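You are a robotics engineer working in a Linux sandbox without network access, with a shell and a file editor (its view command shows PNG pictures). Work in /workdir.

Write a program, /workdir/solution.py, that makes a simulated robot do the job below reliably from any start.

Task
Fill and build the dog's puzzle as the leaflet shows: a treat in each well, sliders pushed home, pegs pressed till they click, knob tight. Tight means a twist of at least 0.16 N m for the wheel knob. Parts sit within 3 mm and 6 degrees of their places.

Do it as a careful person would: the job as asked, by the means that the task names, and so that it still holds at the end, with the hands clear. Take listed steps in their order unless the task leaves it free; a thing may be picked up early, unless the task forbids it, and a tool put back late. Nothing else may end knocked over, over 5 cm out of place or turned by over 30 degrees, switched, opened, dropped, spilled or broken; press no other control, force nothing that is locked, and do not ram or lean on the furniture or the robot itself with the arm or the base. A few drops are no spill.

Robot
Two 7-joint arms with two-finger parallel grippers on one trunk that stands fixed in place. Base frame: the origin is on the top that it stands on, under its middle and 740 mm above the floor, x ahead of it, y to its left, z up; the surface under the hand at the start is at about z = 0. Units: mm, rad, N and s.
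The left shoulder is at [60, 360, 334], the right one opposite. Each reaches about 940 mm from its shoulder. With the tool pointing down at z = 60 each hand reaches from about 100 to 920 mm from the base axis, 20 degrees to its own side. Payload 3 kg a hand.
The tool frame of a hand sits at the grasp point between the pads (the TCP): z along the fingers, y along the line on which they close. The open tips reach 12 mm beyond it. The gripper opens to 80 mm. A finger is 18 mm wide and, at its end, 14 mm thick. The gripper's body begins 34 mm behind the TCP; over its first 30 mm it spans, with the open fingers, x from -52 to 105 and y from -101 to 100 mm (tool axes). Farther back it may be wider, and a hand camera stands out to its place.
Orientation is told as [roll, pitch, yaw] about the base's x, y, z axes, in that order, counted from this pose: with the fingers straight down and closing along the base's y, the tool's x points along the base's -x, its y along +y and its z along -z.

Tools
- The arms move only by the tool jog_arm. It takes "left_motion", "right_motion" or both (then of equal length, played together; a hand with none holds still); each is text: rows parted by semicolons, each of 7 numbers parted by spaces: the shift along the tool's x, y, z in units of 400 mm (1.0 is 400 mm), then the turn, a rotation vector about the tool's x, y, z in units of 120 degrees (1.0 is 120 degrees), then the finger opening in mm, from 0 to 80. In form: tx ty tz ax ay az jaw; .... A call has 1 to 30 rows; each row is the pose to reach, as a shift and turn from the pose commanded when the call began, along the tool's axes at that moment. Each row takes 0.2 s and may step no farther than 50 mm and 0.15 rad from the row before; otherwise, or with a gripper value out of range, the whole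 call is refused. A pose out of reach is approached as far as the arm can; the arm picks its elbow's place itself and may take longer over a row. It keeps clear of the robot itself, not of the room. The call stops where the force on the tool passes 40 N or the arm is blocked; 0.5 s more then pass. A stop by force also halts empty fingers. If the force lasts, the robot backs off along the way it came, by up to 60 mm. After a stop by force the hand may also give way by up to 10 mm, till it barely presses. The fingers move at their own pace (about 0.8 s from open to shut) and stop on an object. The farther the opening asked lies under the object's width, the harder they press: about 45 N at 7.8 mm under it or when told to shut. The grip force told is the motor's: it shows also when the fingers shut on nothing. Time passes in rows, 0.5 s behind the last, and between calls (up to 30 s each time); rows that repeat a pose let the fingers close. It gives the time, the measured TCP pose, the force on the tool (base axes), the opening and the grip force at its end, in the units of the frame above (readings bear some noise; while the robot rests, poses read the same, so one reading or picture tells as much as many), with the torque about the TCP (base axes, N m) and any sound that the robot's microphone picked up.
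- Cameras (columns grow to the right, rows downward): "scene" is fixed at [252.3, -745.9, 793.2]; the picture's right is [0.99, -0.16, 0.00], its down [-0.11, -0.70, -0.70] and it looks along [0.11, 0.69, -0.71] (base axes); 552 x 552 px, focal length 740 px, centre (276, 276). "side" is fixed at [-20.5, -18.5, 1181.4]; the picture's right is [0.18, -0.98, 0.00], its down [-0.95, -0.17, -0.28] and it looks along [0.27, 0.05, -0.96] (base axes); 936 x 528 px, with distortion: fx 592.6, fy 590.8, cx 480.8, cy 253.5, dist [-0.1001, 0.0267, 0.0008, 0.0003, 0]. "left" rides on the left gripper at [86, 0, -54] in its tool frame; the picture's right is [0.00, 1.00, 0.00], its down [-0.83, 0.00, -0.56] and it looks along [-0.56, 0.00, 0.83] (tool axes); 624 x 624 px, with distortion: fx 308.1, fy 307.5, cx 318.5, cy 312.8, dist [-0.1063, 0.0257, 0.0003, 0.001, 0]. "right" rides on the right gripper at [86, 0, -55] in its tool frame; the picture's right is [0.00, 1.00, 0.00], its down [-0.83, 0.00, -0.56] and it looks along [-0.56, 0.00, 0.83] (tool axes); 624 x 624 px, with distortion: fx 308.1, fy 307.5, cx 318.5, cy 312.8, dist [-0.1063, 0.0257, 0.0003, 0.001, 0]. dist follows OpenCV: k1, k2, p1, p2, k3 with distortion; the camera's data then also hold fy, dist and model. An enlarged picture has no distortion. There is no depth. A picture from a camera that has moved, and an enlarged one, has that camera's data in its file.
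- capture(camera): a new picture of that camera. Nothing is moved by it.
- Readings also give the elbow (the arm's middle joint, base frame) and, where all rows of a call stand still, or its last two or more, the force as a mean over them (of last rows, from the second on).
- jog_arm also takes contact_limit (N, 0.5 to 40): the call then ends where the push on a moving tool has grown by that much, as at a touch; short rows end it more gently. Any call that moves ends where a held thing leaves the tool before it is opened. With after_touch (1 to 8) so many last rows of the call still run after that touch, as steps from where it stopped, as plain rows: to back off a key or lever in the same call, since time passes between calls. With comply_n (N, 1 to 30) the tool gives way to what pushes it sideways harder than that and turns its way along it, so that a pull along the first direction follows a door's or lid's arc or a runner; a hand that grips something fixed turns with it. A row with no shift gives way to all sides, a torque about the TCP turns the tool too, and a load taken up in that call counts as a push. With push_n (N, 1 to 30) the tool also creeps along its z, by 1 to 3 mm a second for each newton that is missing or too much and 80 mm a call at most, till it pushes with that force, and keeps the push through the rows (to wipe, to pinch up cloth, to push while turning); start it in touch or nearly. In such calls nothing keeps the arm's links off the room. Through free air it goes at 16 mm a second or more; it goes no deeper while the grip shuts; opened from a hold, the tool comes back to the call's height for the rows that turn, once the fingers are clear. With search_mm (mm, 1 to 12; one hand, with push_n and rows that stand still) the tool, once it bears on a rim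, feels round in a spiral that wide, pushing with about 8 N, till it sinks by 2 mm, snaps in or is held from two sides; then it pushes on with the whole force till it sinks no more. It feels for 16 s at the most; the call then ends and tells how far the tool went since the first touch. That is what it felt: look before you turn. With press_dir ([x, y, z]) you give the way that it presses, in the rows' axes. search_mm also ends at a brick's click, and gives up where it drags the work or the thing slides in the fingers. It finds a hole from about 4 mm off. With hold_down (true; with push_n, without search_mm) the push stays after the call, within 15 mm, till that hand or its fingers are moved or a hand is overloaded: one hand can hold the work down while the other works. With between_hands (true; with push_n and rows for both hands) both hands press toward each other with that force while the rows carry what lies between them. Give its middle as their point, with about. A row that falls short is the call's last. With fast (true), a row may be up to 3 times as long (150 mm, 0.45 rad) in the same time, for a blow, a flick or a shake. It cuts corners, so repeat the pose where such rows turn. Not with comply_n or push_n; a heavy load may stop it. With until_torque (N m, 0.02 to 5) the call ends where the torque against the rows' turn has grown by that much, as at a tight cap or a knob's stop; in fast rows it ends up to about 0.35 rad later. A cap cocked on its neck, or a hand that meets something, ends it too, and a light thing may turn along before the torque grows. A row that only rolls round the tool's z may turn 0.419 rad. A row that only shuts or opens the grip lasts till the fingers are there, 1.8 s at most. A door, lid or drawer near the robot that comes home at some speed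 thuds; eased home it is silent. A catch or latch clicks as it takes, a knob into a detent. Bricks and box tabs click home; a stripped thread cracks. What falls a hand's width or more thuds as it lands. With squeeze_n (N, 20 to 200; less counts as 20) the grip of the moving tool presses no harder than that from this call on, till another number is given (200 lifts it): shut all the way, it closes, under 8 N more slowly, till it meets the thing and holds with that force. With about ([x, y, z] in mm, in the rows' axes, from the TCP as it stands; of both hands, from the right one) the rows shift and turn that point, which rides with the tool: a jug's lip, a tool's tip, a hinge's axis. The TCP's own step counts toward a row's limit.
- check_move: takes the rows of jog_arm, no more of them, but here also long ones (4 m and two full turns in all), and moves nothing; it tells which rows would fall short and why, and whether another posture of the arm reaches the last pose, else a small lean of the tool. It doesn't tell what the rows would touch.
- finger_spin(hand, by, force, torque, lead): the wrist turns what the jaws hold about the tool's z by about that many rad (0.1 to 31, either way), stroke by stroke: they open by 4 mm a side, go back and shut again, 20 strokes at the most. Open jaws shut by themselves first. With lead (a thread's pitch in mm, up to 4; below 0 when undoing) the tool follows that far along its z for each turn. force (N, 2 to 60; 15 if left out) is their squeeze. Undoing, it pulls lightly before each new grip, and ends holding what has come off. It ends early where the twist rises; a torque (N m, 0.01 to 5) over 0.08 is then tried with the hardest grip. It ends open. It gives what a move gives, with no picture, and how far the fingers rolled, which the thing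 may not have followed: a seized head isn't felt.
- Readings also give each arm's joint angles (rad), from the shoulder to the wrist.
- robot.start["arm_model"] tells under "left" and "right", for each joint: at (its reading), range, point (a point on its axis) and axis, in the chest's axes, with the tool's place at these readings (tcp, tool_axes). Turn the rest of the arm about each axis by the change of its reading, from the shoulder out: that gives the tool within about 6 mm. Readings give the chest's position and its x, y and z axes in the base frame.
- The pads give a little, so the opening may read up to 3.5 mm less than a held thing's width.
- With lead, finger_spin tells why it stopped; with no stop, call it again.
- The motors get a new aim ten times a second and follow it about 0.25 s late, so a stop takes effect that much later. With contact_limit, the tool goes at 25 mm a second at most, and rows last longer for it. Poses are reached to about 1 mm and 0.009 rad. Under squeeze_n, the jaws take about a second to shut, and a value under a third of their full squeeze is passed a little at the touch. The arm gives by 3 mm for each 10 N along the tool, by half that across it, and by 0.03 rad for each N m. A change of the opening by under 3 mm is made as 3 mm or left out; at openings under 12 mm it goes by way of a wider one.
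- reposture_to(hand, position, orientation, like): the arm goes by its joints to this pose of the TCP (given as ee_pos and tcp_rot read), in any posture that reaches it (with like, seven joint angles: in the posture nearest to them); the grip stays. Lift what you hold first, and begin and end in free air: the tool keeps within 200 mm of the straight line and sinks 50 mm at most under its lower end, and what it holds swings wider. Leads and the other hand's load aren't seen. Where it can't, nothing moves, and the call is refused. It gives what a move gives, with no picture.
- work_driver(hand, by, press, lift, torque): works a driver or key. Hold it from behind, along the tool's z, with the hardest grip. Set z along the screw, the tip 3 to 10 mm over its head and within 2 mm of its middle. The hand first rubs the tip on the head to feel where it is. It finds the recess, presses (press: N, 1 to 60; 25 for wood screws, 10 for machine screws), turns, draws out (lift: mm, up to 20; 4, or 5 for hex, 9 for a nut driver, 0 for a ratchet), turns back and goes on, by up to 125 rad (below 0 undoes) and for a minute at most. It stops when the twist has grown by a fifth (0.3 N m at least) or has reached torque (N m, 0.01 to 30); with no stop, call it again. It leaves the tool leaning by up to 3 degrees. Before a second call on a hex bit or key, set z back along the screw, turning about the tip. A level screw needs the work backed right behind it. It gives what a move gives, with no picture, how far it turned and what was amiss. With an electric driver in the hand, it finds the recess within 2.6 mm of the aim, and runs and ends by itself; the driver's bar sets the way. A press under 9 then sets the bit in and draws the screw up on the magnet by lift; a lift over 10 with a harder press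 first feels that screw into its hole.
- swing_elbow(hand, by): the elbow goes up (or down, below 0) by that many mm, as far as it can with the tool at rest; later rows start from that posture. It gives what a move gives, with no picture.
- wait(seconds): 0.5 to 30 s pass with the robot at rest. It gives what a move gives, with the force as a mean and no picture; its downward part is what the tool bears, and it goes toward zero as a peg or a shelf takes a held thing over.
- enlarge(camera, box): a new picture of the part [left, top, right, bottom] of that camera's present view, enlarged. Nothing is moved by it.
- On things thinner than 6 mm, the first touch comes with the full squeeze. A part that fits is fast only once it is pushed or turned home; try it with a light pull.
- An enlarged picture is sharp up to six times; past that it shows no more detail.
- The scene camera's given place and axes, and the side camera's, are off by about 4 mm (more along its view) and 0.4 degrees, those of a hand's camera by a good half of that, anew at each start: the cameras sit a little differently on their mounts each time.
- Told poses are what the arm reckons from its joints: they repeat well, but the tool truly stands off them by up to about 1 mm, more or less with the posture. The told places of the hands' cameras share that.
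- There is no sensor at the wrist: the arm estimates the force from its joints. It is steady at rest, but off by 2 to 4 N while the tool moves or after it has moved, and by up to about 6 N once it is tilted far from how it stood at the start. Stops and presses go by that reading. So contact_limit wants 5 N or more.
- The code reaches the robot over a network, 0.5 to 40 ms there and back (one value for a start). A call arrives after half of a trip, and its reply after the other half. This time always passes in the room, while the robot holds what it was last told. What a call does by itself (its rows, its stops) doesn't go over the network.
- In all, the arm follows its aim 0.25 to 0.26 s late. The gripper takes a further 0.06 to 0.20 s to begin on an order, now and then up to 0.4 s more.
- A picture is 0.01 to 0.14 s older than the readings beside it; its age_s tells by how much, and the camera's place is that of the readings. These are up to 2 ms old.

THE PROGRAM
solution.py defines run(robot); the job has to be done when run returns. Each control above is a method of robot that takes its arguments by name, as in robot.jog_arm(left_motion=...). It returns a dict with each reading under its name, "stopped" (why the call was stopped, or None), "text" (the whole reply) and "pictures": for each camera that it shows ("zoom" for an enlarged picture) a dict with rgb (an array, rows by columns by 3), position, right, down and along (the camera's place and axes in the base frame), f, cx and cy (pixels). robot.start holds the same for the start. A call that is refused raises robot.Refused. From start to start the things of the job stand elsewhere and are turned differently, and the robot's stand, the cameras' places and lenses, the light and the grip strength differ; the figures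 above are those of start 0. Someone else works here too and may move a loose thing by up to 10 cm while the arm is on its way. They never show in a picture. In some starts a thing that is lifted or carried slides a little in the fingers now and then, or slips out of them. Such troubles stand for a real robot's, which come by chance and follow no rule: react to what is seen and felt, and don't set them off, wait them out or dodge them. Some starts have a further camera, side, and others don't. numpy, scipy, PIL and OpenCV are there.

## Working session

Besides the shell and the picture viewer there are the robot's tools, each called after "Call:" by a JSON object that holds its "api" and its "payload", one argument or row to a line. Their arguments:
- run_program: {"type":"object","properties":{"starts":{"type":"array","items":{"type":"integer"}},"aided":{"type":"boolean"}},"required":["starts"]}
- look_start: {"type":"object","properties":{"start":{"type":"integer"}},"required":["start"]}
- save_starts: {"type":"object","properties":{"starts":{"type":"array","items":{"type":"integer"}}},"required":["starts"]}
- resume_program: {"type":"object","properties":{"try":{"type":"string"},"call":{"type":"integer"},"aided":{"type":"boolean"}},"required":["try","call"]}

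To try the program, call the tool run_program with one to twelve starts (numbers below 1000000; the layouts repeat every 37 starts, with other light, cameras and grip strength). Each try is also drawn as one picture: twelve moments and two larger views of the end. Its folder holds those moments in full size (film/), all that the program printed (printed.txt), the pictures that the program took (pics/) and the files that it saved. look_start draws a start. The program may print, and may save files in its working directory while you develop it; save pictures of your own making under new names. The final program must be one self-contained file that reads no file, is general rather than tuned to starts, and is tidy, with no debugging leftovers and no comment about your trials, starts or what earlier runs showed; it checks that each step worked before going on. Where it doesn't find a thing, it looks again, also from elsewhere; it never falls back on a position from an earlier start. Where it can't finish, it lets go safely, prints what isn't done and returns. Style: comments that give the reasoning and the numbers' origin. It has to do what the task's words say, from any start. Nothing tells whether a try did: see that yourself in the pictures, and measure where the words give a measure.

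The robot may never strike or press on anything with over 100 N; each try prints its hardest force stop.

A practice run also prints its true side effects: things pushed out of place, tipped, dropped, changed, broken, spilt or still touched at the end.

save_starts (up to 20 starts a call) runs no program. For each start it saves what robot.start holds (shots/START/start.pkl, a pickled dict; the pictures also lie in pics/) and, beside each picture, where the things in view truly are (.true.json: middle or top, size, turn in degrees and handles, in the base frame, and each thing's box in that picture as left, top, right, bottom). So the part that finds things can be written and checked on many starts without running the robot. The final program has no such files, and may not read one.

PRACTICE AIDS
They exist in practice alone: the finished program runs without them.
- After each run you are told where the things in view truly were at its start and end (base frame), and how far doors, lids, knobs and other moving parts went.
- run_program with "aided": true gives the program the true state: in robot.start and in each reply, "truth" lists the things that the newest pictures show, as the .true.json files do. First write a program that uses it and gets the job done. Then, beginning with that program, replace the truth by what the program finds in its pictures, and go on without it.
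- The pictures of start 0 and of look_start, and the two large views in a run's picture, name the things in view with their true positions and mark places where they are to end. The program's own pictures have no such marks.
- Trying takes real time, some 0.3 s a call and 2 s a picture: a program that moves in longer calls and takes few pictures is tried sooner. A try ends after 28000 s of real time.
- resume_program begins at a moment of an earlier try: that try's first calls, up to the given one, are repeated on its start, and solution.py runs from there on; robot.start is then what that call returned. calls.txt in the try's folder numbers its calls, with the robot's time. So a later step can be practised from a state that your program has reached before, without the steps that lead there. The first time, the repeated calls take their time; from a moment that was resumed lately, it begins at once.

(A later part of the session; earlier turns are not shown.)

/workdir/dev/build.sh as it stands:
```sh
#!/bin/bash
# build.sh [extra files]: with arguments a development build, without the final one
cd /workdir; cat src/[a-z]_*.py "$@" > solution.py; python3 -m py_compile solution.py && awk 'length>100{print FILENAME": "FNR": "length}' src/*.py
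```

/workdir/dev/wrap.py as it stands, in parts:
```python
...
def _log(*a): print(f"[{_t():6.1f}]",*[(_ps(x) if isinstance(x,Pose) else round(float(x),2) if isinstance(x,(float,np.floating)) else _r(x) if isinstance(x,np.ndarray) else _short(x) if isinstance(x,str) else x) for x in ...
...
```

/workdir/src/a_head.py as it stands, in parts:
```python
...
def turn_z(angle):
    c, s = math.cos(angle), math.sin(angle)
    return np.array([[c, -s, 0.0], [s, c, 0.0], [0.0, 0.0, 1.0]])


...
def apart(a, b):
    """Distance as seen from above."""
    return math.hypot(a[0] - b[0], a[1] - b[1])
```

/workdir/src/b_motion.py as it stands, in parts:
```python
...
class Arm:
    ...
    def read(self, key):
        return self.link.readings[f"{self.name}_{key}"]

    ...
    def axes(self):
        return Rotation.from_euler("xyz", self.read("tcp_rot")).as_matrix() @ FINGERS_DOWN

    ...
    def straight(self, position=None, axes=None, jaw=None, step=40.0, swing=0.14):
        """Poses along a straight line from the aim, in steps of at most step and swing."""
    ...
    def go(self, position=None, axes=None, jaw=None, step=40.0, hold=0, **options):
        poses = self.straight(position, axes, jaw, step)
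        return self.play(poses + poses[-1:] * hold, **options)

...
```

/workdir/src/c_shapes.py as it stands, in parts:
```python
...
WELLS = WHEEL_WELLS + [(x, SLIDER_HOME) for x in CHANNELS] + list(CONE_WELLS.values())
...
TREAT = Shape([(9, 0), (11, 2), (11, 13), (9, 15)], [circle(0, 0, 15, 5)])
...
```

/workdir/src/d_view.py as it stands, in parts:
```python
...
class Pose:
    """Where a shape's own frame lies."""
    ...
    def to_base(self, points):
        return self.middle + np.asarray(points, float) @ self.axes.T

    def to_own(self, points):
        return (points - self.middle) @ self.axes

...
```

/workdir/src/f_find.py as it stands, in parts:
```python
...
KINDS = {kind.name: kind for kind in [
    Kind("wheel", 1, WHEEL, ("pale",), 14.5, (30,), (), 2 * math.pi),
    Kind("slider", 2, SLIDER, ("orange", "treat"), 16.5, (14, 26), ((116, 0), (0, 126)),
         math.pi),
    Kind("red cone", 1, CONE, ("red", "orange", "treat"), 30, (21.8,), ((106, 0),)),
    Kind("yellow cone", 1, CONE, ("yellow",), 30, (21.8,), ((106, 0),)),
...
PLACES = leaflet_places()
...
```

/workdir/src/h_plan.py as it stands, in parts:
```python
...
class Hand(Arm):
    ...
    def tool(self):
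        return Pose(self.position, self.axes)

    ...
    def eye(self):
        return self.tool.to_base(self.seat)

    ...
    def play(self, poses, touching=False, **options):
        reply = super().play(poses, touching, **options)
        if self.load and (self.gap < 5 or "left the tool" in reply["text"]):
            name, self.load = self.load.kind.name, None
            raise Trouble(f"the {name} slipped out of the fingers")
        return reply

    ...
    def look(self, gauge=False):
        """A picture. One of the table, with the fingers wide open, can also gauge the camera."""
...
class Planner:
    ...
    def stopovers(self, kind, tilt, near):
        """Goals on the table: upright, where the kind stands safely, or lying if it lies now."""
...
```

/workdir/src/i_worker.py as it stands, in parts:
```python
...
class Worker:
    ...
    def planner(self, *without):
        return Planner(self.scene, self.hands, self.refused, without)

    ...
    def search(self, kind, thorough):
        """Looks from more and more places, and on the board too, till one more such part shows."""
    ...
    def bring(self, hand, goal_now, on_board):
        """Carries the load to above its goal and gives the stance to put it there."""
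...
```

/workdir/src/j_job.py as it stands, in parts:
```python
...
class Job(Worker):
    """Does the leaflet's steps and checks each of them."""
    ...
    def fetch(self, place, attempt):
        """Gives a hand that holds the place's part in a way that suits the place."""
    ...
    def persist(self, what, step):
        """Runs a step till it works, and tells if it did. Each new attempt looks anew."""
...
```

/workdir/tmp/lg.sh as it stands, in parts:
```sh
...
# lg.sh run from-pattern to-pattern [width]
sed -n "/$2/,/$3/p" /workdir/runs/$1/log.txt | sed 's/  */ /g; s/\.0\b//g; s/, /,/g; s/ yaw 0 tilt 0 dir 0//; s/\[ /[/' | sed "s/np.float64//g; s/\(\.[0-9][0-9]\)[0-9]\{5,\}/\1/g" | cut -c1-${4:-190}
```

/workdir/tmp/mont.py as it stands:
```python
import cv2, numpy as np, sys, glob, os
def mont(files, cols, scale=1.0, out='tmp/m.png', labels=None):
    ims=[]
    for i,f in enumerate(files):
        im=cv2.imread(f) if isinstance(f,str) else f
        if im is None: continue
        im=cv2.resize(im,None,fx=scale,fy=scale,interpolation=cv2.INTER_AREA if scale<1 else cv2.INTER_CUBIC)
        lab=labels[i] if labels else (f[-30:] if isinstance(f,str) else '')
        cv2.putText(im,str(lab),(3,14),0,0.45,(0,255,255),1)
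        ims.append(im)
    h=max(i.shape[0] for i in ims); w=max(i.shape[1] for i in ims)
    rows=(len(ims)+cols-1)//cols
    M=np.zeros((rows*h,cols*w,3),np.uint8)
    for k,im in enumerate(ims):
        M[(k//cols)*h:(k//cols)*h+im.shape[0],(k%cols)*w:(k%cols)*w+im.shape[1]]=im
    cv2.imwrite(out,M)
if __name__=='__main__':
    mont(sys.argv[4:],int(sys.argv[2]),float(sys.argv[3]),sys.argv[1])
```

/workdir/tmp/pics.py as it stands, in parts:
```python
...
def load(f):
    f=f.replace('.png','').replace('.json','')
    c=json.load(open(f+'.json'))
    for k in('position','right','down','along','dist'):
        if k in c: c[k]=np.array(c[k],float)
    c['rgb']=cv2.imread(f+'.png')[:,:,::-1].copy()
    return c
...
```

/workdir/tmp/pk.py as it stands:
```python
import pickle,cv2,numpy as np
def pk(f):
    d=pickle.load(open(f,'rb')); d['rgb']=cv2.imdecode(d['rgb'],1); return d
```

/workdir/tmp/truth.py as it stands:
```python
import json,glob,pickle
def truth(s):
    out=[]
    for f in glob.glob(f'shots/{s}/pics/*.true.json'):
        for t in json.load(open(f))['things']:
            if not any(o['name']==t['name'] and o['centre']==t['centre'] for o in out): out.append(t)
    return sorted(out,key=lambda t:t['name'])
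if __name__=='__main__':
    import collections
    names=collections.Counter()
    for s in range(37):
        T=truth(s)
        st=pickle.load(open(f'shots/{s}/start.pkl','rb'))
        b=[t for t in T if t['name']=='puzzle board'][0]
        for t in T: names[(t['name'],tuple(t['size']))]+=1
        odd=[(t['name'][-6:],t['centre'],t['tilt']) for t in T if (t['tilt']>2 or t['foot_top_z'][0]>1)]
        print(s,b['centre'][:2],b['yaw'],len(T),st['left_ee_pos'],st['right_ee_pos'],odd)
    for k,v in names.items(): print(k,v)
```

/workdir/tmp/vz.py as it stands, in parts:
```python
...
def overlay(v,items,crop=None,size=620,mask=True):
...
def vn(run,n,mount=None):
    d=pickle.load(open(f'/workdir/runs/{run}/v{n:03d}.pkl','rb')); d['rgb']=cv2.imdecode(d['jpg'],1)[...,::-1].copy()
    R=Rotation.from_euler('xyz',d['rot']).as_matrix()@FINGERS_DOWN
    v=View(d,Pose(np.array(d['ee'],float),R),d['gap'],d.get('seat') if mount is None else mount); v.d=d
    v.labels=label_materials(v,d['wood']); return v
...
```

```bash
cd /workdir; cat src/g_scene.py
```

```text
# ---------------------------------------------------------------------------------------------
# The table, seen from above
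# ---------------------------------------------------------------------------------------------

CELL = 3.0
CORNER = np.array([-90.0, -930.0])  # the maps cover all that the arms can reach
MAP = np.stack(np.broadcast_arrays(np.arange(CORNER[0], 930, CELL)[:, None],
                                   np.arange(CORNER[1], 930, CELL), 0.0), -1)


def from_above(view, height, hidden=()):
    """A view's materials on the map, as if all lay at this height; 0 where it doesn't see."""
    labels = view.labels.copy()
    for body in hidden:
        view.cover(labels, body, 0)
    points = MAP + height * UP
    labels = cv2.remap(labels, view.project(points).astype(np.float32), None, cv2.INTER_NEAREST)
    away = points - view.camera.middle
    return labels * (np.hypot(away[..., 0], away[..., 1]) < -2 * away[..., 2])  # up to 63 degrees


def stencil(half_x, half_y=None, yaw=0.0):
    """A filter for a disc or an oblong: the mean inside, less that in a 12 mm rim round it."""
    count = math.ceil((math.hypot(half_x, half_y or 0) + 15) / CELL)
    x, y = np.mgrid[-count:count + 1, -count:count + 1] * CELL
    if half_y is None:
        outside = np.hypot(x, y) - half_x
    else:
        c, s = math.cos(yaw), math.sin(yaw)
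        outside = np.maximum(abs(c * x + s * y) - half_x, abs(c * y - s * x) - half_y)
    inner, rim = outside <= 0, (outside > 3) & (outside <= 15)
    return (inner / inner.sum() - rim / rim.sum()).astype(np.float32)


def best_oblong(image, half_x, half_y, yaws):
    """The score, place and yaw of the oblong that stands out most in a map."""
    best = (-1.0, None, None)
    for yaw in yaws:
        scores = cv2.filter2D(image.astype(np.float32), -1, stencil(half_x, half_y, yaw),
                              borderType=cv2.BORDER_CONSTANT)
        cell = np.unravel_index(scores.argmax(), scores.shape)
        if scores[cell] > best[0]:
            best = (scores[cell], MAP[cell], yaw)
    return best


def merged(views, height, materials, hidden=()):
    """On the map, 1 where the views see these materials and -1 where any of them sees wood.

    Wood wins, since a tall thing hides a different stretch of it from each viewpoint.
    """
    maps = np.array([from_above(view, height, hidden) for view in views])
    return np.where(made_of(maps, "wood").any(0), -1, made_of(maps, *materials).any(0))


def drum(x, y, radius, top):
    return np.vstack([circle(x, y, z, radius)[0] for z in (0, top)])


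TALL = 250.0  # whatever reaches this height counts as endless
# The robot's own parts that stand on the table: the mast's foot, plate and pole, and each
# arm's column with its base plate.
MAST_PLATE = box((-115, 73), (-26, 26), (87, 109))  # it overhangs the table
ROBOT_BODIES = [drum(0, 0, 54, 60), drum(0, 0, 46, 90), MAST_PLATE,
                box((-90, 22), (-24, 24), (0, TALL)),
                *(drum(60, y, 84, TALL) for y in (-360, 360)),
                *(box((-90, 60), (y - 105, y + 105), (0, 110)) for y in (-360, 360))]


def board_bodies():
    bodies = [BOARD.hull, drum(*POST, 4.5, POST_TOP)]
    for x in CHANNELS:
        bodies.append(box((x - 26, x + 26), (84, 89), (0, 40.6)))
        for side in (-1, 1):
            bodies += [box((x + side * 20.6, x + side * 26), (-91, 5), (0, 37.5)),
                       box((x + side * 15.3, x + side * 26), (4, 89), (0, 40.6))]
    return bodies


BOARD_BODIES = board_bodies()


class Scene:
    """What is known of the things on the table."""

    def __init__(self):
        self.table = None  # on the map
        self.board = None  # a Pose with its origin on the table top
        self.pad = self.rack = None
        self.leaflet = []
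        self.loose = []
        self.placed = {}  # the name of a place -> the Thing there, in the board's frame

    def placed_things(self, without=()):
        return [thing.carried_by(self.board) for thing in self.placed.values()
                if thing not in without]

    def board_bodies(self, without=()):
        return [self.board.to_base(body) for body in BOARD_BODIES] + [
            body for thing in self.placed_things(without) for body in thing.bodies()]

    def bodies(self, without=()):
        flats = [pose.to_base(box(*zip(shape.hull.min(0), shape.hull.max(0))))
                 for pose, shape in ((self.pad, PAD), (self.rack, RACK)) if pose]
        return ROBOT_BODIES + self.leaflet + flats + self.board_bodies(without) + [
            body for thing in self.loose if thing not in without for body in thing.bodies()]

    def higher_than(self, height):
        """What stands on the board, from this height up: it may hide what lies lower."""
        return [np.maximum(body, [-np.inf, -np.inf, max(height, BOARD_TOP)])
                for body in self.board_bodies()[1:] if body[:, 2].max() > height + 1]

    def missing(self, kind):
        known = self.loose + list(self.placed.values())
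        return kind.count - sum(thing.kind is kind for thing in known)

    def twin(self, thing):
        """Whether a thing that is already known takes up the same room."""
        return any(np.linalg.norm(other.pose.middle - thing.pose.middle) < 12
                   for other in self.loose + self.placed_things() if other.kind is thing.kind)

    def floors(self, place):
        """The heights that a thing may rest on here, the likeliest first."""
        def over(pose, shape):
            return pose and (abs(pose.to_own(place)[:2]) < shape.hull.max(0)[:2]).all()

        if over(self.board, BOARD):
            # The top itself; the rails and the wheel's disc; a cone's well; the wheel's hub.
            return [BOARD_TOP, BOARD_TOP + 6, BOARD_TOP - 7, BOARD_TOP + WHEEL.height]
        if over(self.rack, RACK):
            return [RACK.height, 8.7, 0.0]
        discs = [thing.foot + 5.4 for thing in self.loose
                 if thing.kind.shape is WHEEL and apart(thing.pose.middle, place) < WHEEL.radius]
        # The pad and the collar, on which a treat may sit, are both about 8.7 mm thick.
        return discs + ([8.7, 0.0] if over(self.pad, PAD) else [0.0, 8.7])

    def find_table(self, views):
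        """The table is the convex hull of the largest stretch of wood."""
        wood = (merged(views, 0, ()) < 0).astype(np.uint8)
        wood = cv2.morphologyEx(wood, cv2.MORPH_OPEN, np.ones((15, 15), np.uint8))
        stretches = cv2.findContours(wood, cv2.RETR_EXTERNAL, cv2.CHAIN_APPROX_SIMPLE)[0]
        large = [stretch for stretch in stretches if cv2.contourArea(stretch) * CELL ** 2 > 4e4]
        if not large:
            raise Trouble("the table is not seen")
        self.table = cv2.fillConvexPoly(np.zeros_like(wood), cv2.convexHull(np.vstack(large)), 1)
        robot, seen = np.searchsorted(MAP[:, 0, 0], (0, 150))  # the views end short of the robot
        self.table[robot:seen] |= self.table[seen]

    def fit_board(self, views, board, covers=()):
        """The board's pose and score, fitted with all that stands on it masked out."""
        covers = [*covers, *(board.to_base(body) for thing in self.placed.values()
                             for body in thing.bodies() if thing.kind.name != "treat")]
        return fit_board(views, board, covers)

    def find_board(self, views, covers=()):
        """Looks for the board anywhere; its wells and rails tell which way round it lies."""
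        teal = merged(views, BOARD_TOP, ("teal",), covers) * self.table
        strength, place, yaw = best_oblong(teal, 155, 105, np.radians(np.arange(0, 180, 5)))
        board, score = max((self.fit_board(views, Pose(place, turn_z(yaw + flip)), covers)
                            for flip in (0, math.pi)), key=lambda fitted: fitted[1])
        if strength < 0.6 or score < 0.3:
            raise Trouble("the board is not seen")
        self.board = board

    def find_leaflet(self, views):
        """The leaflet is a card of 420 by 297 mm that leans back at 55 degrees.

        It hides at least 180 mm of the table behind its foot, which nothing else that is pale does.
        """
        card = merged(views, 0, ("pale", "teal"), ROBOT_BODIES + self.board_bodies()) > 0
        strength, place, yaw = best_oblong(np.where(card, 1, -1) * self.table, 90, 210,
                                           np.radians(np.arange(-30, 31, 3)))
        foot = Pose(place - 90 * level(yaw), turn_z(yaw))
        self.leaflet = [foot.to_base(box((x - 8, 190), (-220, 220), (0, (x + 10) * 1.43)))
                        for x in range(0, 170, 10)] if strength > 0.8 else []

    def find_flat(self, views, shape, *materials):
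        hidden = ROBOT_BODIES + self.leaflet + self.board_bodies()
        image = merged(views, shape.height, materials, hidden) * self.table
        strength, place, yaw = best_oblong(image, *shape.hull.max(0)[:2],
                                           np.radians(np.arange(0, 180, 6)))
        start = Pose(place + shape.height / 2 * UP, turn_z(yaw))
        return fit(views, shape, start, LEVEL_FREEDOM, (8, 3))[0] if strength > 1.0 else None

    def find_fixtures(self, views):
        """The leaflet, the pad and the pegs' rack take no part, but are in the hands' way."""
        self.find_leaflet(views)
        self.pad = self.find_flat(views, PAD, "pale") or self.pad
        self.rack = self.find_flat(views, RACK, "rack", "treat") or self.rack

    def sightings(self, view, kind, on_board):
        """Places where a view shows a patch like this kind's, the clearest first."""
        hidden = ROBOT_BODIES + self.leaflet
        for thing in self.loose + self.placed_things():
            # The wheel and the collar are flat, so that another part may sit on them.
            if thing.kind.shape not in (WHEEL, COLLAR) or thing.kind.materials == kind.materials:
                hidden += thing.bodies()
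        if not on_board:
            hidden += self.board_bodies()
        for pose, shape, material in ((self.pad, PAD, "pale"), (self.rack, RACK, "treat")):
            if pose and kind.materials[0] == material:  # it would pass for this kind
                hidden.append(pose.to_base(shape.hull + 2 * np.sign(shape.hull)))
        height = kind.shape.height / 2
        materials = kind.materials if kind.name == "slider" else kind.materials[:1]  # it shines
        image = made_of(from_above(view, height, hidden), *materials)
        scores = cv2.filter2D(image.astype(np.float32), -1, stencil(kind.shape.radius))
        scores *= cv2.erode(self.table, np.ones((9, 9), np.uint8))
        places = []
        while scores.max() > (0.2 if kind.name == "collar" else 0.35):  # the collar is a ring
            row, column = np.unravel_index(scores.argmax(), scores.shape)
            cv2.circle(scores, (int(column), int(row)), int(1.6 * kind.shape.radius / CELL), 0, -1)
            pixel = view.project(MAP[row, column] + height * UP)
            places.append(view.on_level(pixel, height + self.floors(MAP[row, column])[0])[0])
        return places

    def shows_treat(self, view, place):
        """Whether a well holds a treat. A ring of 6 mm lies on its top, wherever it sits."""
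        ring = circle(*place.home[:2], WELL_FLOOR + TREAT.height, 6)[0]
        return share(view, self.board.to_base(ring), *SHADED_TREAT) > 0.5

    def note_fallen_treats(self, view):
        """A treat that slips from the fingers over a well may land in it."""
        for place in PLACES:
            if (place.kind.shape is TREAT and place.name not in self.placed
                    and self.missing(place.kind) > 0 and self.shows_treat(view, place)):
                self.placed[place.name] = place.thing(place.home)

    def forget_gone(self, view):
        """Drops the things in whose place the view shows the bare table or pad."""
        for thing in list(self.loose):
            if view.shows(thing.pose.to_base(thing.kind.shape.hull[::8])) > 0.9:
                labels = view.labels[thing.outline(view) > 0]
                on_pad = thing.foot > 3 and "pale" not in thing.kind.materials
                bare = ("wood", "pale") if on_pad else ("wood",)  # an arm in the way is pale, too
                own = made_of(labels, *thing.kind.materials)
                if len(labels) > 50 and made_of(labels, *bare).mean() > 0.7 and own.mean() < 0.1:
                    self.loose.remove(thing)
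```

```bash
cd /workdir/tmp; for r in 034_start382:2 035_start384:1 035_start388:1 035_start389:1; do d=${r%:*}; n=${r#*:}; grep "inspect v.* treat $n " ../runs/$d/log.txt | cut -c1-170; done; cat > k13.py <<'E'
from vz import *
import re
ims=[]
for run,n in (('034_start382',2),('035_start384',1),('035_start388',1),('035_start389',1)):
    txt=open(f'/workdir/runs/{run}/log.txt').read().split('\n')
    i=[k for k,l in enumerate(txt) if re.search(rf'inspect v\d+ treat {n} ',l)][-1]
    b=[x for x in txt[:i] if '   board' in x][-1]; mb=re.search(r'\] \[(.*?), (.*?)\] (\S+) score',b)
    B=Pose(np.array([float(mb[1]),float(mb[2]),0]),turn_z(math.radians(float(mb[3]))))
    v=vn(run,int(re.search(r'inspect v(\d+)',txt[i])[1]))
    ims.append(overlay(v,[(TREAT,Pose(B.to_base([*WELLS[n-1],16]),np.eye(3)))],crop=2.2,size=330,mask=False))
cv2.imwrite('o.png',np.hstack(ims))
E
python k13.py; cat ../dev/t_knob.py | head -40
```

```text
[  64.5]   inspect v36 treat 2 -> [-26.8, 24.5, 16.0] yaw 0.0 tilt 0 dir 0 [([-26.4, 28.2, 16.0], 108.7, 0)]
[  45.5]   inspect v33 treat 1 -> [0.0, 71.0, 16.0] yaw 0.0 tilt 0 dir 0 [([-0.5, 75.4, 16.0], 47.0, 0)]
[  47.8]   inspect v30 treat 1 -> [0.0, 71.0, 16.0] yaw 0.0 tilt 0 dir 0 [([-1.9, 74.0, 16.0], 52.0, 0)]
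[  45.1]   inspect v31 treat 1 -> [0.0, 71.0, 16.0] yaw 0.0 tilt 0 dir 0 [([-2.9, 68.9, 16.0], 147.3, 0)]

def MAIN(robot):
    global right_way_up, KNOB_DOME
    global TRIES; TRIES=3
    job=Job(robot); job.persist("look",job.get_bearings); S=job.scene
    P={p.name:p for p in PLACES}
    real=right_way_up
    def inv(view,thing,known):
        if thing.kind.shape is not KNOB: return real(view,thing,known)
        f=lambda p:p and Pose(p.middle,p.axes*[1,-1,-1])
        return f(real(view,Thing(thing.kind,f(thing.pose)),f(known)))
    right_way_up=inv; KNOB_DOME=0
    k=next(t for t in S.loose if t.kind.shape is KNOB); k.pose=Pose(k.pose.middle,k.pose.axes*[1,-1,-1])
    def step(a):
        _log('==== flip',a)
        if S.missing(KINDS['knob']) and not job.active.load: job.search(KINDS['knob'],True)
        for _ in range(4):
            k=next(t for t in S.loose if t.kind.shape is KNOB)
            if k.pose.tilt<0.3: return
            job.set_down(*job.take(k,job.goal(P['knob'],0)))
    print('flip',job.persist('flip',step),_t(),_truth('knob',(0,0)))
    right_way_up=real; KNOB_DOME=4.0
    S.loose=[t for t in S.loose if t.kind.shape is not KNOB]
    for n in ('wheel','collar','knob'):
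        print(n,job.persist(n,lambda a:job.fill(P[n],a)),_t())
    job.withdraw()
```

View /workdir/tmp/o.png

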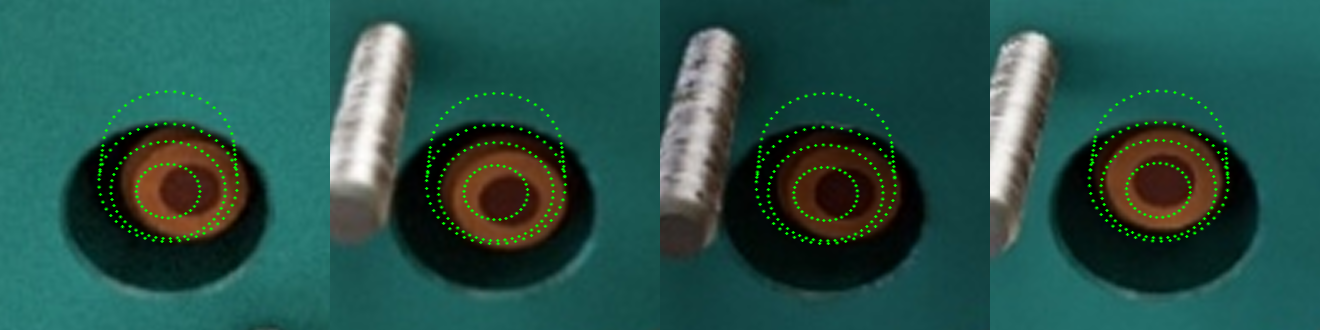

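```bash
cd /workdir; cat > dev/t_drop.py <<'E'

def MAIN(robot):
    job=Job(robot); job.persist("look",job.get_bearings); S=job.scene
    hand=job.fetch(PLACES[0],0)
    stop=next(job.planner().stopovers(KINDS['treat'],0,hand.position)); stop=replace(stop,leans=(0,0),slop=0.3)
    put=job.bring(hand,lambda:stop,on_board=False); hand.look(); hand.load=None
    def tr():
        T=sorted([t for t in job.link.readings['truth'] if 'treat' in t['name'] and 'pad' not in t['name']],key=lambda t:apart(t['centre'],hand.position))[0]
        return np.array(T['centre'],float),T['tilt']
    res={}
    hand.go([*hand.aim[:2],36.5],touching=True)
    for k in range(90):
        var=['w7','g3','g4.5'][k%3]
        c0,t0=tr(); g=hand.gap; rel=hand.tool.to_own(c0)
        hand.go(jaw={'w7':29,'g3':g+3.05,'g4.5':g+4.5}[var],touching=True)
        c1,t1=tr(); d=hand.axes.T@(c1-c0)
        _log(var,'gap',g,'->',hand.gap,'rel',rel,'z',c0[2],c1[2],'tilt',t0,t1,'d',d)
        res.setdefault(var,[]).append(np.hypot(*d[:2]))
        if c1[2]>20: hand.go(jaw=32,touching=True); c1,t1=tr()
        if t1>10: break
        P=hand.straight(jaw=34)+[(np.array([*c1[:2],z]),hand.aim_axes,34) for z in (30,17.5)]
        hand.play(P); hand.go(jaw=0,touching=True,squeeze_n=20); hand.go([*hand.aim[:2],36.5])
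    for v,x in res.items(): print(v,len(x),np.percentile(x,[50,90]).round(2),np.sort(x)[-4:].round(1))
SAVE=False
E
dev/build.sh dev/wrap.py dev/t_drop.py
```

```text
(no output)
```

Call:
{"api": "run_program", "payload": {
  "starts": [382,384],
  "aided": true
}}

```text
start 382: the program ran to its end; ended at 460 s after 420 calls; force stops 0; side effects: puzzle treat4 is still touched; picture: runs/036_start382/film.png
truly, at the start (base frame, mm): puzzle board middle [362.0, -134.0, 37.0], turned 1.0 degrees; round dog treat middle [190.0, 191.0, 8.0], turned -71.0 degrees; round dog treat middle [175.0, 302.0, 8.0], turned 35.0 degrees; round dog treat middle [507.0, 233.0, 8.0], turned 95.0 degrees; round dog treat middle [461.0, 207.0, 8.0], turned 52.0 degrees; round dog treat middle [334.0, 24.0, 8.0], turned -19.0 degrees; round dog treat middle [75.0, -4.0, 8.0], turned -90.0 degrees; round dog treat middle [134.0, -38.0, 8.0], turned 33.0 degrees; round dog treat middle [122.0, 250.0, 8.0], turned 5.0 degrees; window wheel middle [499.0, 72.0, 11.0], turned -75.0 degrees; wheel collar middle [468.0, 290.0, 5.0], turned 116.0 degrees; puzzle slider middle [619.0, -410.0, 14.0], turned 113.0 degrees; puzzle slider middle [546.0, -292.0, 14.0], turned -58.0 degrees; red cone middle [300.0, -463.0, 21.0], turned -5.0 degrees; yellow cone middle [167.0, -543.0, 21.0], turned -30.0 degrees; blue cone middle [416.0, -460.0, 21.0], turned 51.0 degrees
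truly, at the end (base frame, mm): puzzle board middle [362.0, -134.0, 37.0], turned 1.0 degrees; round dog treat middle [190.0, 191.0, 8.0], turned -71.0 degrees; round dog treat middle [175.0, 302.0, 8.0], turned 35.0 degrees; round dog treat middle [507.0, 233.0, 8.0], turned 95.0 degrees; round dog treat middle [461.0, 207.0, 8.0], turned 52.0 degrees; round dog treat middle [285.0, 33.0, 27.0], turned -19.0 degrees; round dog treat middle [75.0, -4.0, 8.0], turned -90.0 degrees; round dog treat middle [134.0, -38.0, 8.0], turned 33.0 degrees; round dog treat middle [122.0, 250.0, 8.0], turned 5.0 degrees; window wheel middle [499.0, 72.0, 11.0], turned -75.0 degrees; wheel collar middle [468.0, 290.0, 5.0], turned 116.0 degrees; puzzle slider middle [619.0, -410.0, 14.0], turned 113.0 degrees; puzzle slider middle [546.0, -292.0, 14.0], turned -58.0 degrees; red cone middle [300.0, -463.0, 21.0], turned -5.0 degrees; yellow cone middle [167.0, -543.0, 21.0], turned -30.0 degrees; blue cone middle [416.0, -460.0, 21.0], turned 51.0 degrees
w7 30 [0.04 1.1 ] [1.1 1.4 2.  2. ]
g3 30 [0.04 1.47] [1.4 2.  2.2 3. ]
g4.5 30 [0.04 1.04] [1.  1.1 2.2 2.9]
 t 459.6

start 384: the program ran to its end; ended at 487 s after 422 calls; force stops 0; side effects: puzzle treat7 is still touched; picture: runs/036_start384/film.png
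truly, at the start (base frame, mm): puzzle board middle [365.0, -244.0, 37.0], turned -91.0 degrees; round dog treat middle [190.0, 94.0, 16.0], turned -42.0 degrees; round dog treat middle [261.0, -55.0, 8.0], turned -72.0 degrees; round dog treat middle [579.0, -167.0, 8.0], turned -2.0 degrees; round dog treat middle [376.0, 188.0, 8.0], turned 166.0 degrees; round dog treat middle [277.0, 79.0, 16.0], turned 6.0 degrees; round dog treat middle [420.0, 116.0, 8.0], turned -167.0 degrees; round dog treat middle [540.0, 4.0, 8.0], turned 95.0 degrees; round dog treat middle [515.0, 138.0, 8.0], turned -59.0 degrees; window wheel middle [442.0, 12.0, 11.0], turned -107.0 degrees; wheel collar middle [539.0, 231.0, 5.0], turned -67.0 degrees; puzzle slider middle [242.0, -464.0, 14.0], turned 1.0 degrees; puzzle slider middle [164.0, -246.0, 14.0], turned -127.0 degrees; red cone middle [431.0, -627.0, 21.0], turned 50.0 degrees; yellow cone middle [369.0, -549.0, 21.0], turned 53.0 degrees; blue cone middle [301.0, -615.0, 21.0], turned -168.0 degrees
truly, at the end (base frame, mm): puzzle board middle [365.0, -244.0, 37.0], turned -91.0 degrees; round dog treat middle [190.0, 94.0, 16.0], turned -42.0 degrees; round dog treat middle [261.0, -55.0, 8.0], turned -72.0 degrees; round dog treat middle [579.0, -167.0, 8.0], turned -2.0 degrees; round dog treat middle [376.0, 188.0, 8.0], turned 166.0 degrees; round dog treat middle [277.0, 79.0, 16.0], turned 6.0 degrees; round dog treat middle [420.0, 116.0, 8.0], turned -167.0 degrees; round dog treat middle [540.0, 4.0, 8.0], turned 95.0 degrees; round dog treat middle [540.0, 156.0, 27.0], turned -56.0 degrees; window wheel middle [442.0, 12.0, 11.0], turned -107.0 degrees; wheel collar middle [539.0, 231.0, 5.0],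 turned -67.0 degrees; puzzle slider middle [242.0, -464.0, 14.0], turned 1.0 degrees; puzzle slider middle [164.0, -246.0, 14.0], turned -127.0 degrees; red cone middle [431.0, -627.0, 21.0], turned 50.0 degrees; yellow cone middle [369.0, -549.0, 21.0], turned 53.0 degrees; blue cone middle [301.0, -615.0, 21.0], turned -168.0 degrees
w7 30 [0.1  1.08] [1.1 1.3 1.5 2.2]
g3 30 [0.11 1.05] [1.1 1.1 1.1 1.1]
g4.5 30 [0.1 1. ] [1.  1.  1.3 2.1]
 t 486.5
```

```bash
cd /workdir; for s in 382 384; do grep -E '\] (w7|g3|g4.5) ' runs/036_start$s/log.txt | sed 's/  */ /g; s/, /,/g' | awk '{print}' | python3 -c "
import sys,re
for i,l in enumerate(sys.stdin):
    d=eval(re.search(r' d (\[.*\])',l)[1])
    if abs(d[0])+abs(d[1])>0.7 or i<3: print(i,l.strip()[8:])
"; done
```

```text
0 w7 gap 20.2 -> 29.3 rel [0.7,-0.3,9.5] z 27.0 8.0 tilt 0 0 d [0.0,0.0,19.0]
1 g3 gap 20.2 -> 22.2 rel [-0.3,-0.1,10.6] z 26.0 8.0 tilt 0 0 d [0.0,0.0,18.0]
2 g4.5 gap 20.2 -> 24.2 rel [-0.3,0.0,9.9] z 26.0 8.0 tilt 0 0 d [0.0,-0.0,18.0]
9 w7 gap 20.2 -> 29.3 rel [0.5,0.4,9.4] z 27.0 8.0 tilt 0 0 d [-1.0,-0.3,19.0]
15  w7 gap 20.2 -> 29.3 rel [-0.6,-0.1,10.2] z 26.0 8.0 tilt 0 0 d [1.0,0.3,18.0]
17  g4.5 gap 20.2 -> 25.3 rel [-0.3,0.6,9.6] z 27.0 8.0 tilt 0 0 d [-1.0,-0.3,19.0]
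21  w7 gap 20.2 -> 29.3 rel [-0.8,-0.3,10.0] z 26.0 8.0 tilt 0 0 d [-0.3,1.0,18.0]
28  g3 gap 20.2 -> 23.1 rel [-0.0,0.4,10.5] z 26.0 8.0 tilt 0 0 d [0.5,-1.9,18.0]
29  g4.5 gap 20.2 -> 25.3 rel [0.8,-0.1,9.5] z 27.0 8.0 tilt 0 0 d [-0.3,1.0,19.0]
31  g3 gap 20.2 -> 23.1 rel [0.1,0.6,10.4] z 26.0 8.0 tilt 0 0 d [1.5,-1.6,18.0]
33  w7 gap 20.2 -> 29.3 rel [0.7,0.3,9.4] z 27.0 8.0 tilt 0 0 d [-1.0,-0.2,19.0]
34  g3 gap 20.2 -> 23.1 rel [0.7,0.5,9.4] z 27.0 8.0 tilt 0 0 d [1.1,-0.7,19.0]
35  g4.5 gap 20.2 -> 25.3 rel [0.9,-0.4,9.7] z 27.0 8.0 tilt 0 0 d [-2.5,1.4,19.0]
36  w7 gap 20.2 -> 29.3 rel [0.2,0.7,9.9] z 27.0 8.0 tilt 0 0 d [-0.7,-1.2,19.0]
43  g3 gap 20.2 -> 25.3 rel [0.6,0.3,9.7] z 27.0 8.0 tilt 0 0 d [-0.7,-1.2,19.0]
46  g3 gap 20.2 -> 25.3 rel [0.8,0.3,9.9] z 27.0 8.0 tilt 0 0 d [-1.0,-0.2,19.0]
50  g4.5 gap 20.2 -> 25.3 rel [-0.1,0.7,9.6] z 27.0 8.0 tilt 0 0 d [0.2,-0.9,19.0]
57  w7 gap 20.2 -> 29.3 rel [-0.4,0.3,9.5] z 27.0 8.0 tilt 0 0 d [1.9,0.5,19.0]
58  g3 gap 20.2 -> 23.1 rel [-0.2,0.3,10.5] z 26.0 8.0 tilt 0 0 d [-1.0,-0.3,18.0]
62  g4.5 gap 20.2 -> 25.3 rel [0.7,0.4,9.8] z 26.0 8.0 tilt 0 0 d [-1.0,-0.3,18.0]
75  w7 gap 20.2 -> 29.3 rel [0.3,0.2,9.4] z 27.0 8.0 tilt 0 0 d [-0.9,-0.1,19.0]
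77  g4.5 gap 20.2 -> 25.3 rel [-0.6,0.1,10.2] z 26.0 8.0 tilt 0 0 d [-1.0,-0.2,18.0]
80  g4.5 gap 20.2 -> 25.3 rel [0.3,0.0,10.2] z 26.0 8.0 tilt 0 0 d [-1.0,-0.2,18.0]
82  g3 gap 20.2 -> 23.1 rel [-0.3,0.1,9.6] z 27.0 8.0 tilt 0 0 d [-2.9,-0.8,19.0]
83  g4.5 gap 20.2 -> 25.3 rel [0.2,-0.1,10.9] z 26.0 8.0 tilt 0 0 d [2.1,-0.4,18.0]
84  w7 gap 20.2 -> 29.3 rel [0.3,0.0,9.6] z 27.0 8.0 tilt 0 0 d [-1.9,-0.5,19.0]
0 w7 gap 20.1 -> 29.3 rel [-1.2,0.4,9.5] z 27.0 8.0 tilt 0 0 d [-0.0,0.0,19.0]
1 g3 gap 20.5 -> 23.6 rel [0.3,0.1,9.5] z 27.0 8.0 tilt 0 0 d [-0.7,-0.7,19.0]
2 g4.5 gap 20.5 -> 25.5 rel [1.7,0.2,10.2] z 26.0 8.0 tilt 0 0 d [-0.7,-0.7,18.0]
4 g3 gap 20.5 -> 23.6 rel [-0.3,-0.3,9.8] z 27.0 8.0 tilt 0 0 d [-0.7,0.7,19.0]
19  g3 gap 20.1 -> 23.2 rel [-0.5,0.4,10.0] z 27.0 8.0 tilt 0 0 d [-0.7,0.7,19.0]
24  w7 gap 20.9 -> 29.3 rel [0.3,0.4,10.5] z 26.0 8.0 tilt 0 0 d [-0.1,1.5,18.0]
33  w7 gap 20.5 -> 29.3 rel [-0.1,1.0,9.5] z 27.0 8.0 tilt 0 0 d [-0.1,-1.3,19.0]
36  w7 gap 20.5 -> 29.3 rel [0.6,0.5,10.1] z 26.0 8.0 tilt 0 0 d [-0.8,-0.7,18.0]
40  g3 gap 20.5 -> 23.6 rel [-1.0,0.4,9.6] z 27.0 8.0 tilt 0 0 d [-0.8,-0.7,19.0]
55  g3 gap 20.1 -> 23.2 rel [0.2,0.6,9.5] z 27.0 8.0 tilt 0 0 d [-0.8,-0.6,19.0]
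58  g3 gap 20.5 -> 23.2 rel [0.1,-0.2,10.0] z 26.0 8.0 tilt 0 0 d [0.6,0.8,18.0]
59  g4.5 gap 20.9 -> 25.5 rel [-0.2,0.0,9.6] z 27.0 8.0 tilt 0 0 d [-0.7,-0.7,19.0]
60  w7 gap 20.5 -> 29.3 rel [-0.7,0.5,9.8] z 27.0 8.0 tilt 0 0 d [2.1,-0.7,19.0]
61  g3 gap 20.5 -> 23.6 rel [0.5,0.7,10.0] z 27.0 8.0 tilt 0 0 d [0.6,-0.7,19.0]
63  w7 gap 20.5 -> 29.3 rel [-0.5,0.3,9.5] z 27.0 8.0 tilt 0 0 d [-0.8,0.7,19.0]
66  w7 gap 20.5 -> 29.3 rel [0.2,-0.1,9.7] z 27.0 8.0 tilt 0 0 d [-0.7,0.7,19.0]
68  g4.5 gap 20.5 -> 25.5 rel [-0.5,0.3,10.5] z 26.0 8.0 tilt 0 0 d [1.3,0.0,18.0]
69  w7 gap 20.5 -> 29.3 rel [-0.8,-0.0,10.8] z 26.0 8.0 tilt 0 0 d [-0.8,0.7,18.0]
73  g3 gap 20.5 -> 23.6 rel [0.4,0.5,9.7] z 27.0 8.0 tilt 0 0 d [-0.8,-0.7,19.0]
76  g3 gap 20.1 -> 23.2 rel [0.2,0.6,9.4] z 27.0 8.0 tilt 0 0 d [-0.8,0.7,19.0]
78  w7 gap 20.1 -> 29.3 rel [-0.1,-0.3,10.0] z 27.0 8.0 tilt 0 0 d [0.6,0.7,19.0]
82  g3 gap 20.1 -> 23.2 rel [0.0,0.4,10.4] z 26.0 8.0 tilt 0 0 d [-0.8,0.7,18.0]
83  g4.5 gap 20.1 -> 24.3 rel [0.0,0.2,10.8] z 26.0 8.0 tilt 0 0 d [-1.5,1.5,18.0]
```

```bash
cd /workdir; ls start0/pics shots/0 shots/0/pics 2>/dev/null | head -40; python3 -c "
import json
d=json.load(open('shots/0/pics/000_scene.true.json')) if __import__('os').path.exists('shots/0/pics/000_scene.true.json') else None
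print(json.dumps(d)[:1500])"
```

```text
shots/0:
pics
start.pkl

shots/0/pics:
000_left.json
000_left.png
000_left.true.json
000_right.json
000_right.png
000_right.true.json
000_scene.json
000_scene.png
000_scene.true.json
000_side.json
000_side.png
000_side.true.json

start0/pics:
000_left.json
000_left.png
000_right.json
000_right.png
000_scene.json
000_scene.png
000_side.json
000_side.png
{"time_s": 0.0, "things": [{"name": "puzzle board", "centre": [388.0, 20.0, 37.0], "size": [310.0, 210.0, 74.0], "yaw": -90.0, "tilt": 0, "foot_top_z": [0.0, 74.0], "box": [206, 191, 379, 365]}, {"name": "round dog treat", "centre": [565.0, 263.0, 8.0], "size": [22.0, 22.0, 15.0], "yaw": 44.0, "tilt": 0, "foot_top_z": [0.0, 15.0], "box": [355, 159, 368, 172]}, {"name": "round dog treat", "centre": [369.0, 200.0, 11.0], "size": [22.0, 22.0, 15.0], "yaw": -3.0, "tilt": 90, "foot_top_z": [-4.0, 26.0], "box": [249, 191, 263, 199]}, {"name": "round dog treat", "centre": [570.0, 72.0, 8.0], "size": [22.0, 22.0, 15.0], "yaw": 163.0, "tilt": 0, "foot_top_z": [0.0, 15.0], "box": [386, 231, 401, 245]}, {"name": "round dog treat", "centre": [138.0, 262.0, 8.0], "size": [22.0, 22.0, 15.0], "yaw": -97.0, "tilt": 0, "foot_top_z": [0.0, 15.0], "box": [108, 183, 122, 197]}, {"name": "round dog treat", "centre": [184.0, 343.0, 8.0], "size": [22.0, 22.0, 15.0], "yaw": -36.0, "tilt": 0, "foot_top_z": [0.0, 15.0], "box": [134, 152, 148, 165]}, {"name": "round dog treat", "centre": [479.0, 378.0, 8.0], "size": [22.0, 22.0, 15.0], "yaw": -174.0, "tilt": 0, "foot_top_z": [0.0, 15.0], "box": [295, 126, 307, 139]}, {"name": "round dog treat", "centre": [214.0, 102.0, 8.0], "size": [22.0, 22.0, 15.0], "yaw": 12.0, "tilt": 0, "foot_top_z": [0.0, 15.0], "box": [158, 242, 173, 257]}, {"name": "round dog treat",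 "centre": [234.0, 54.0, 8.0], "size": [22.0, 22.0, 15.0], "yaw": 79.0, "tilt": 0, "foot_top_z"
```

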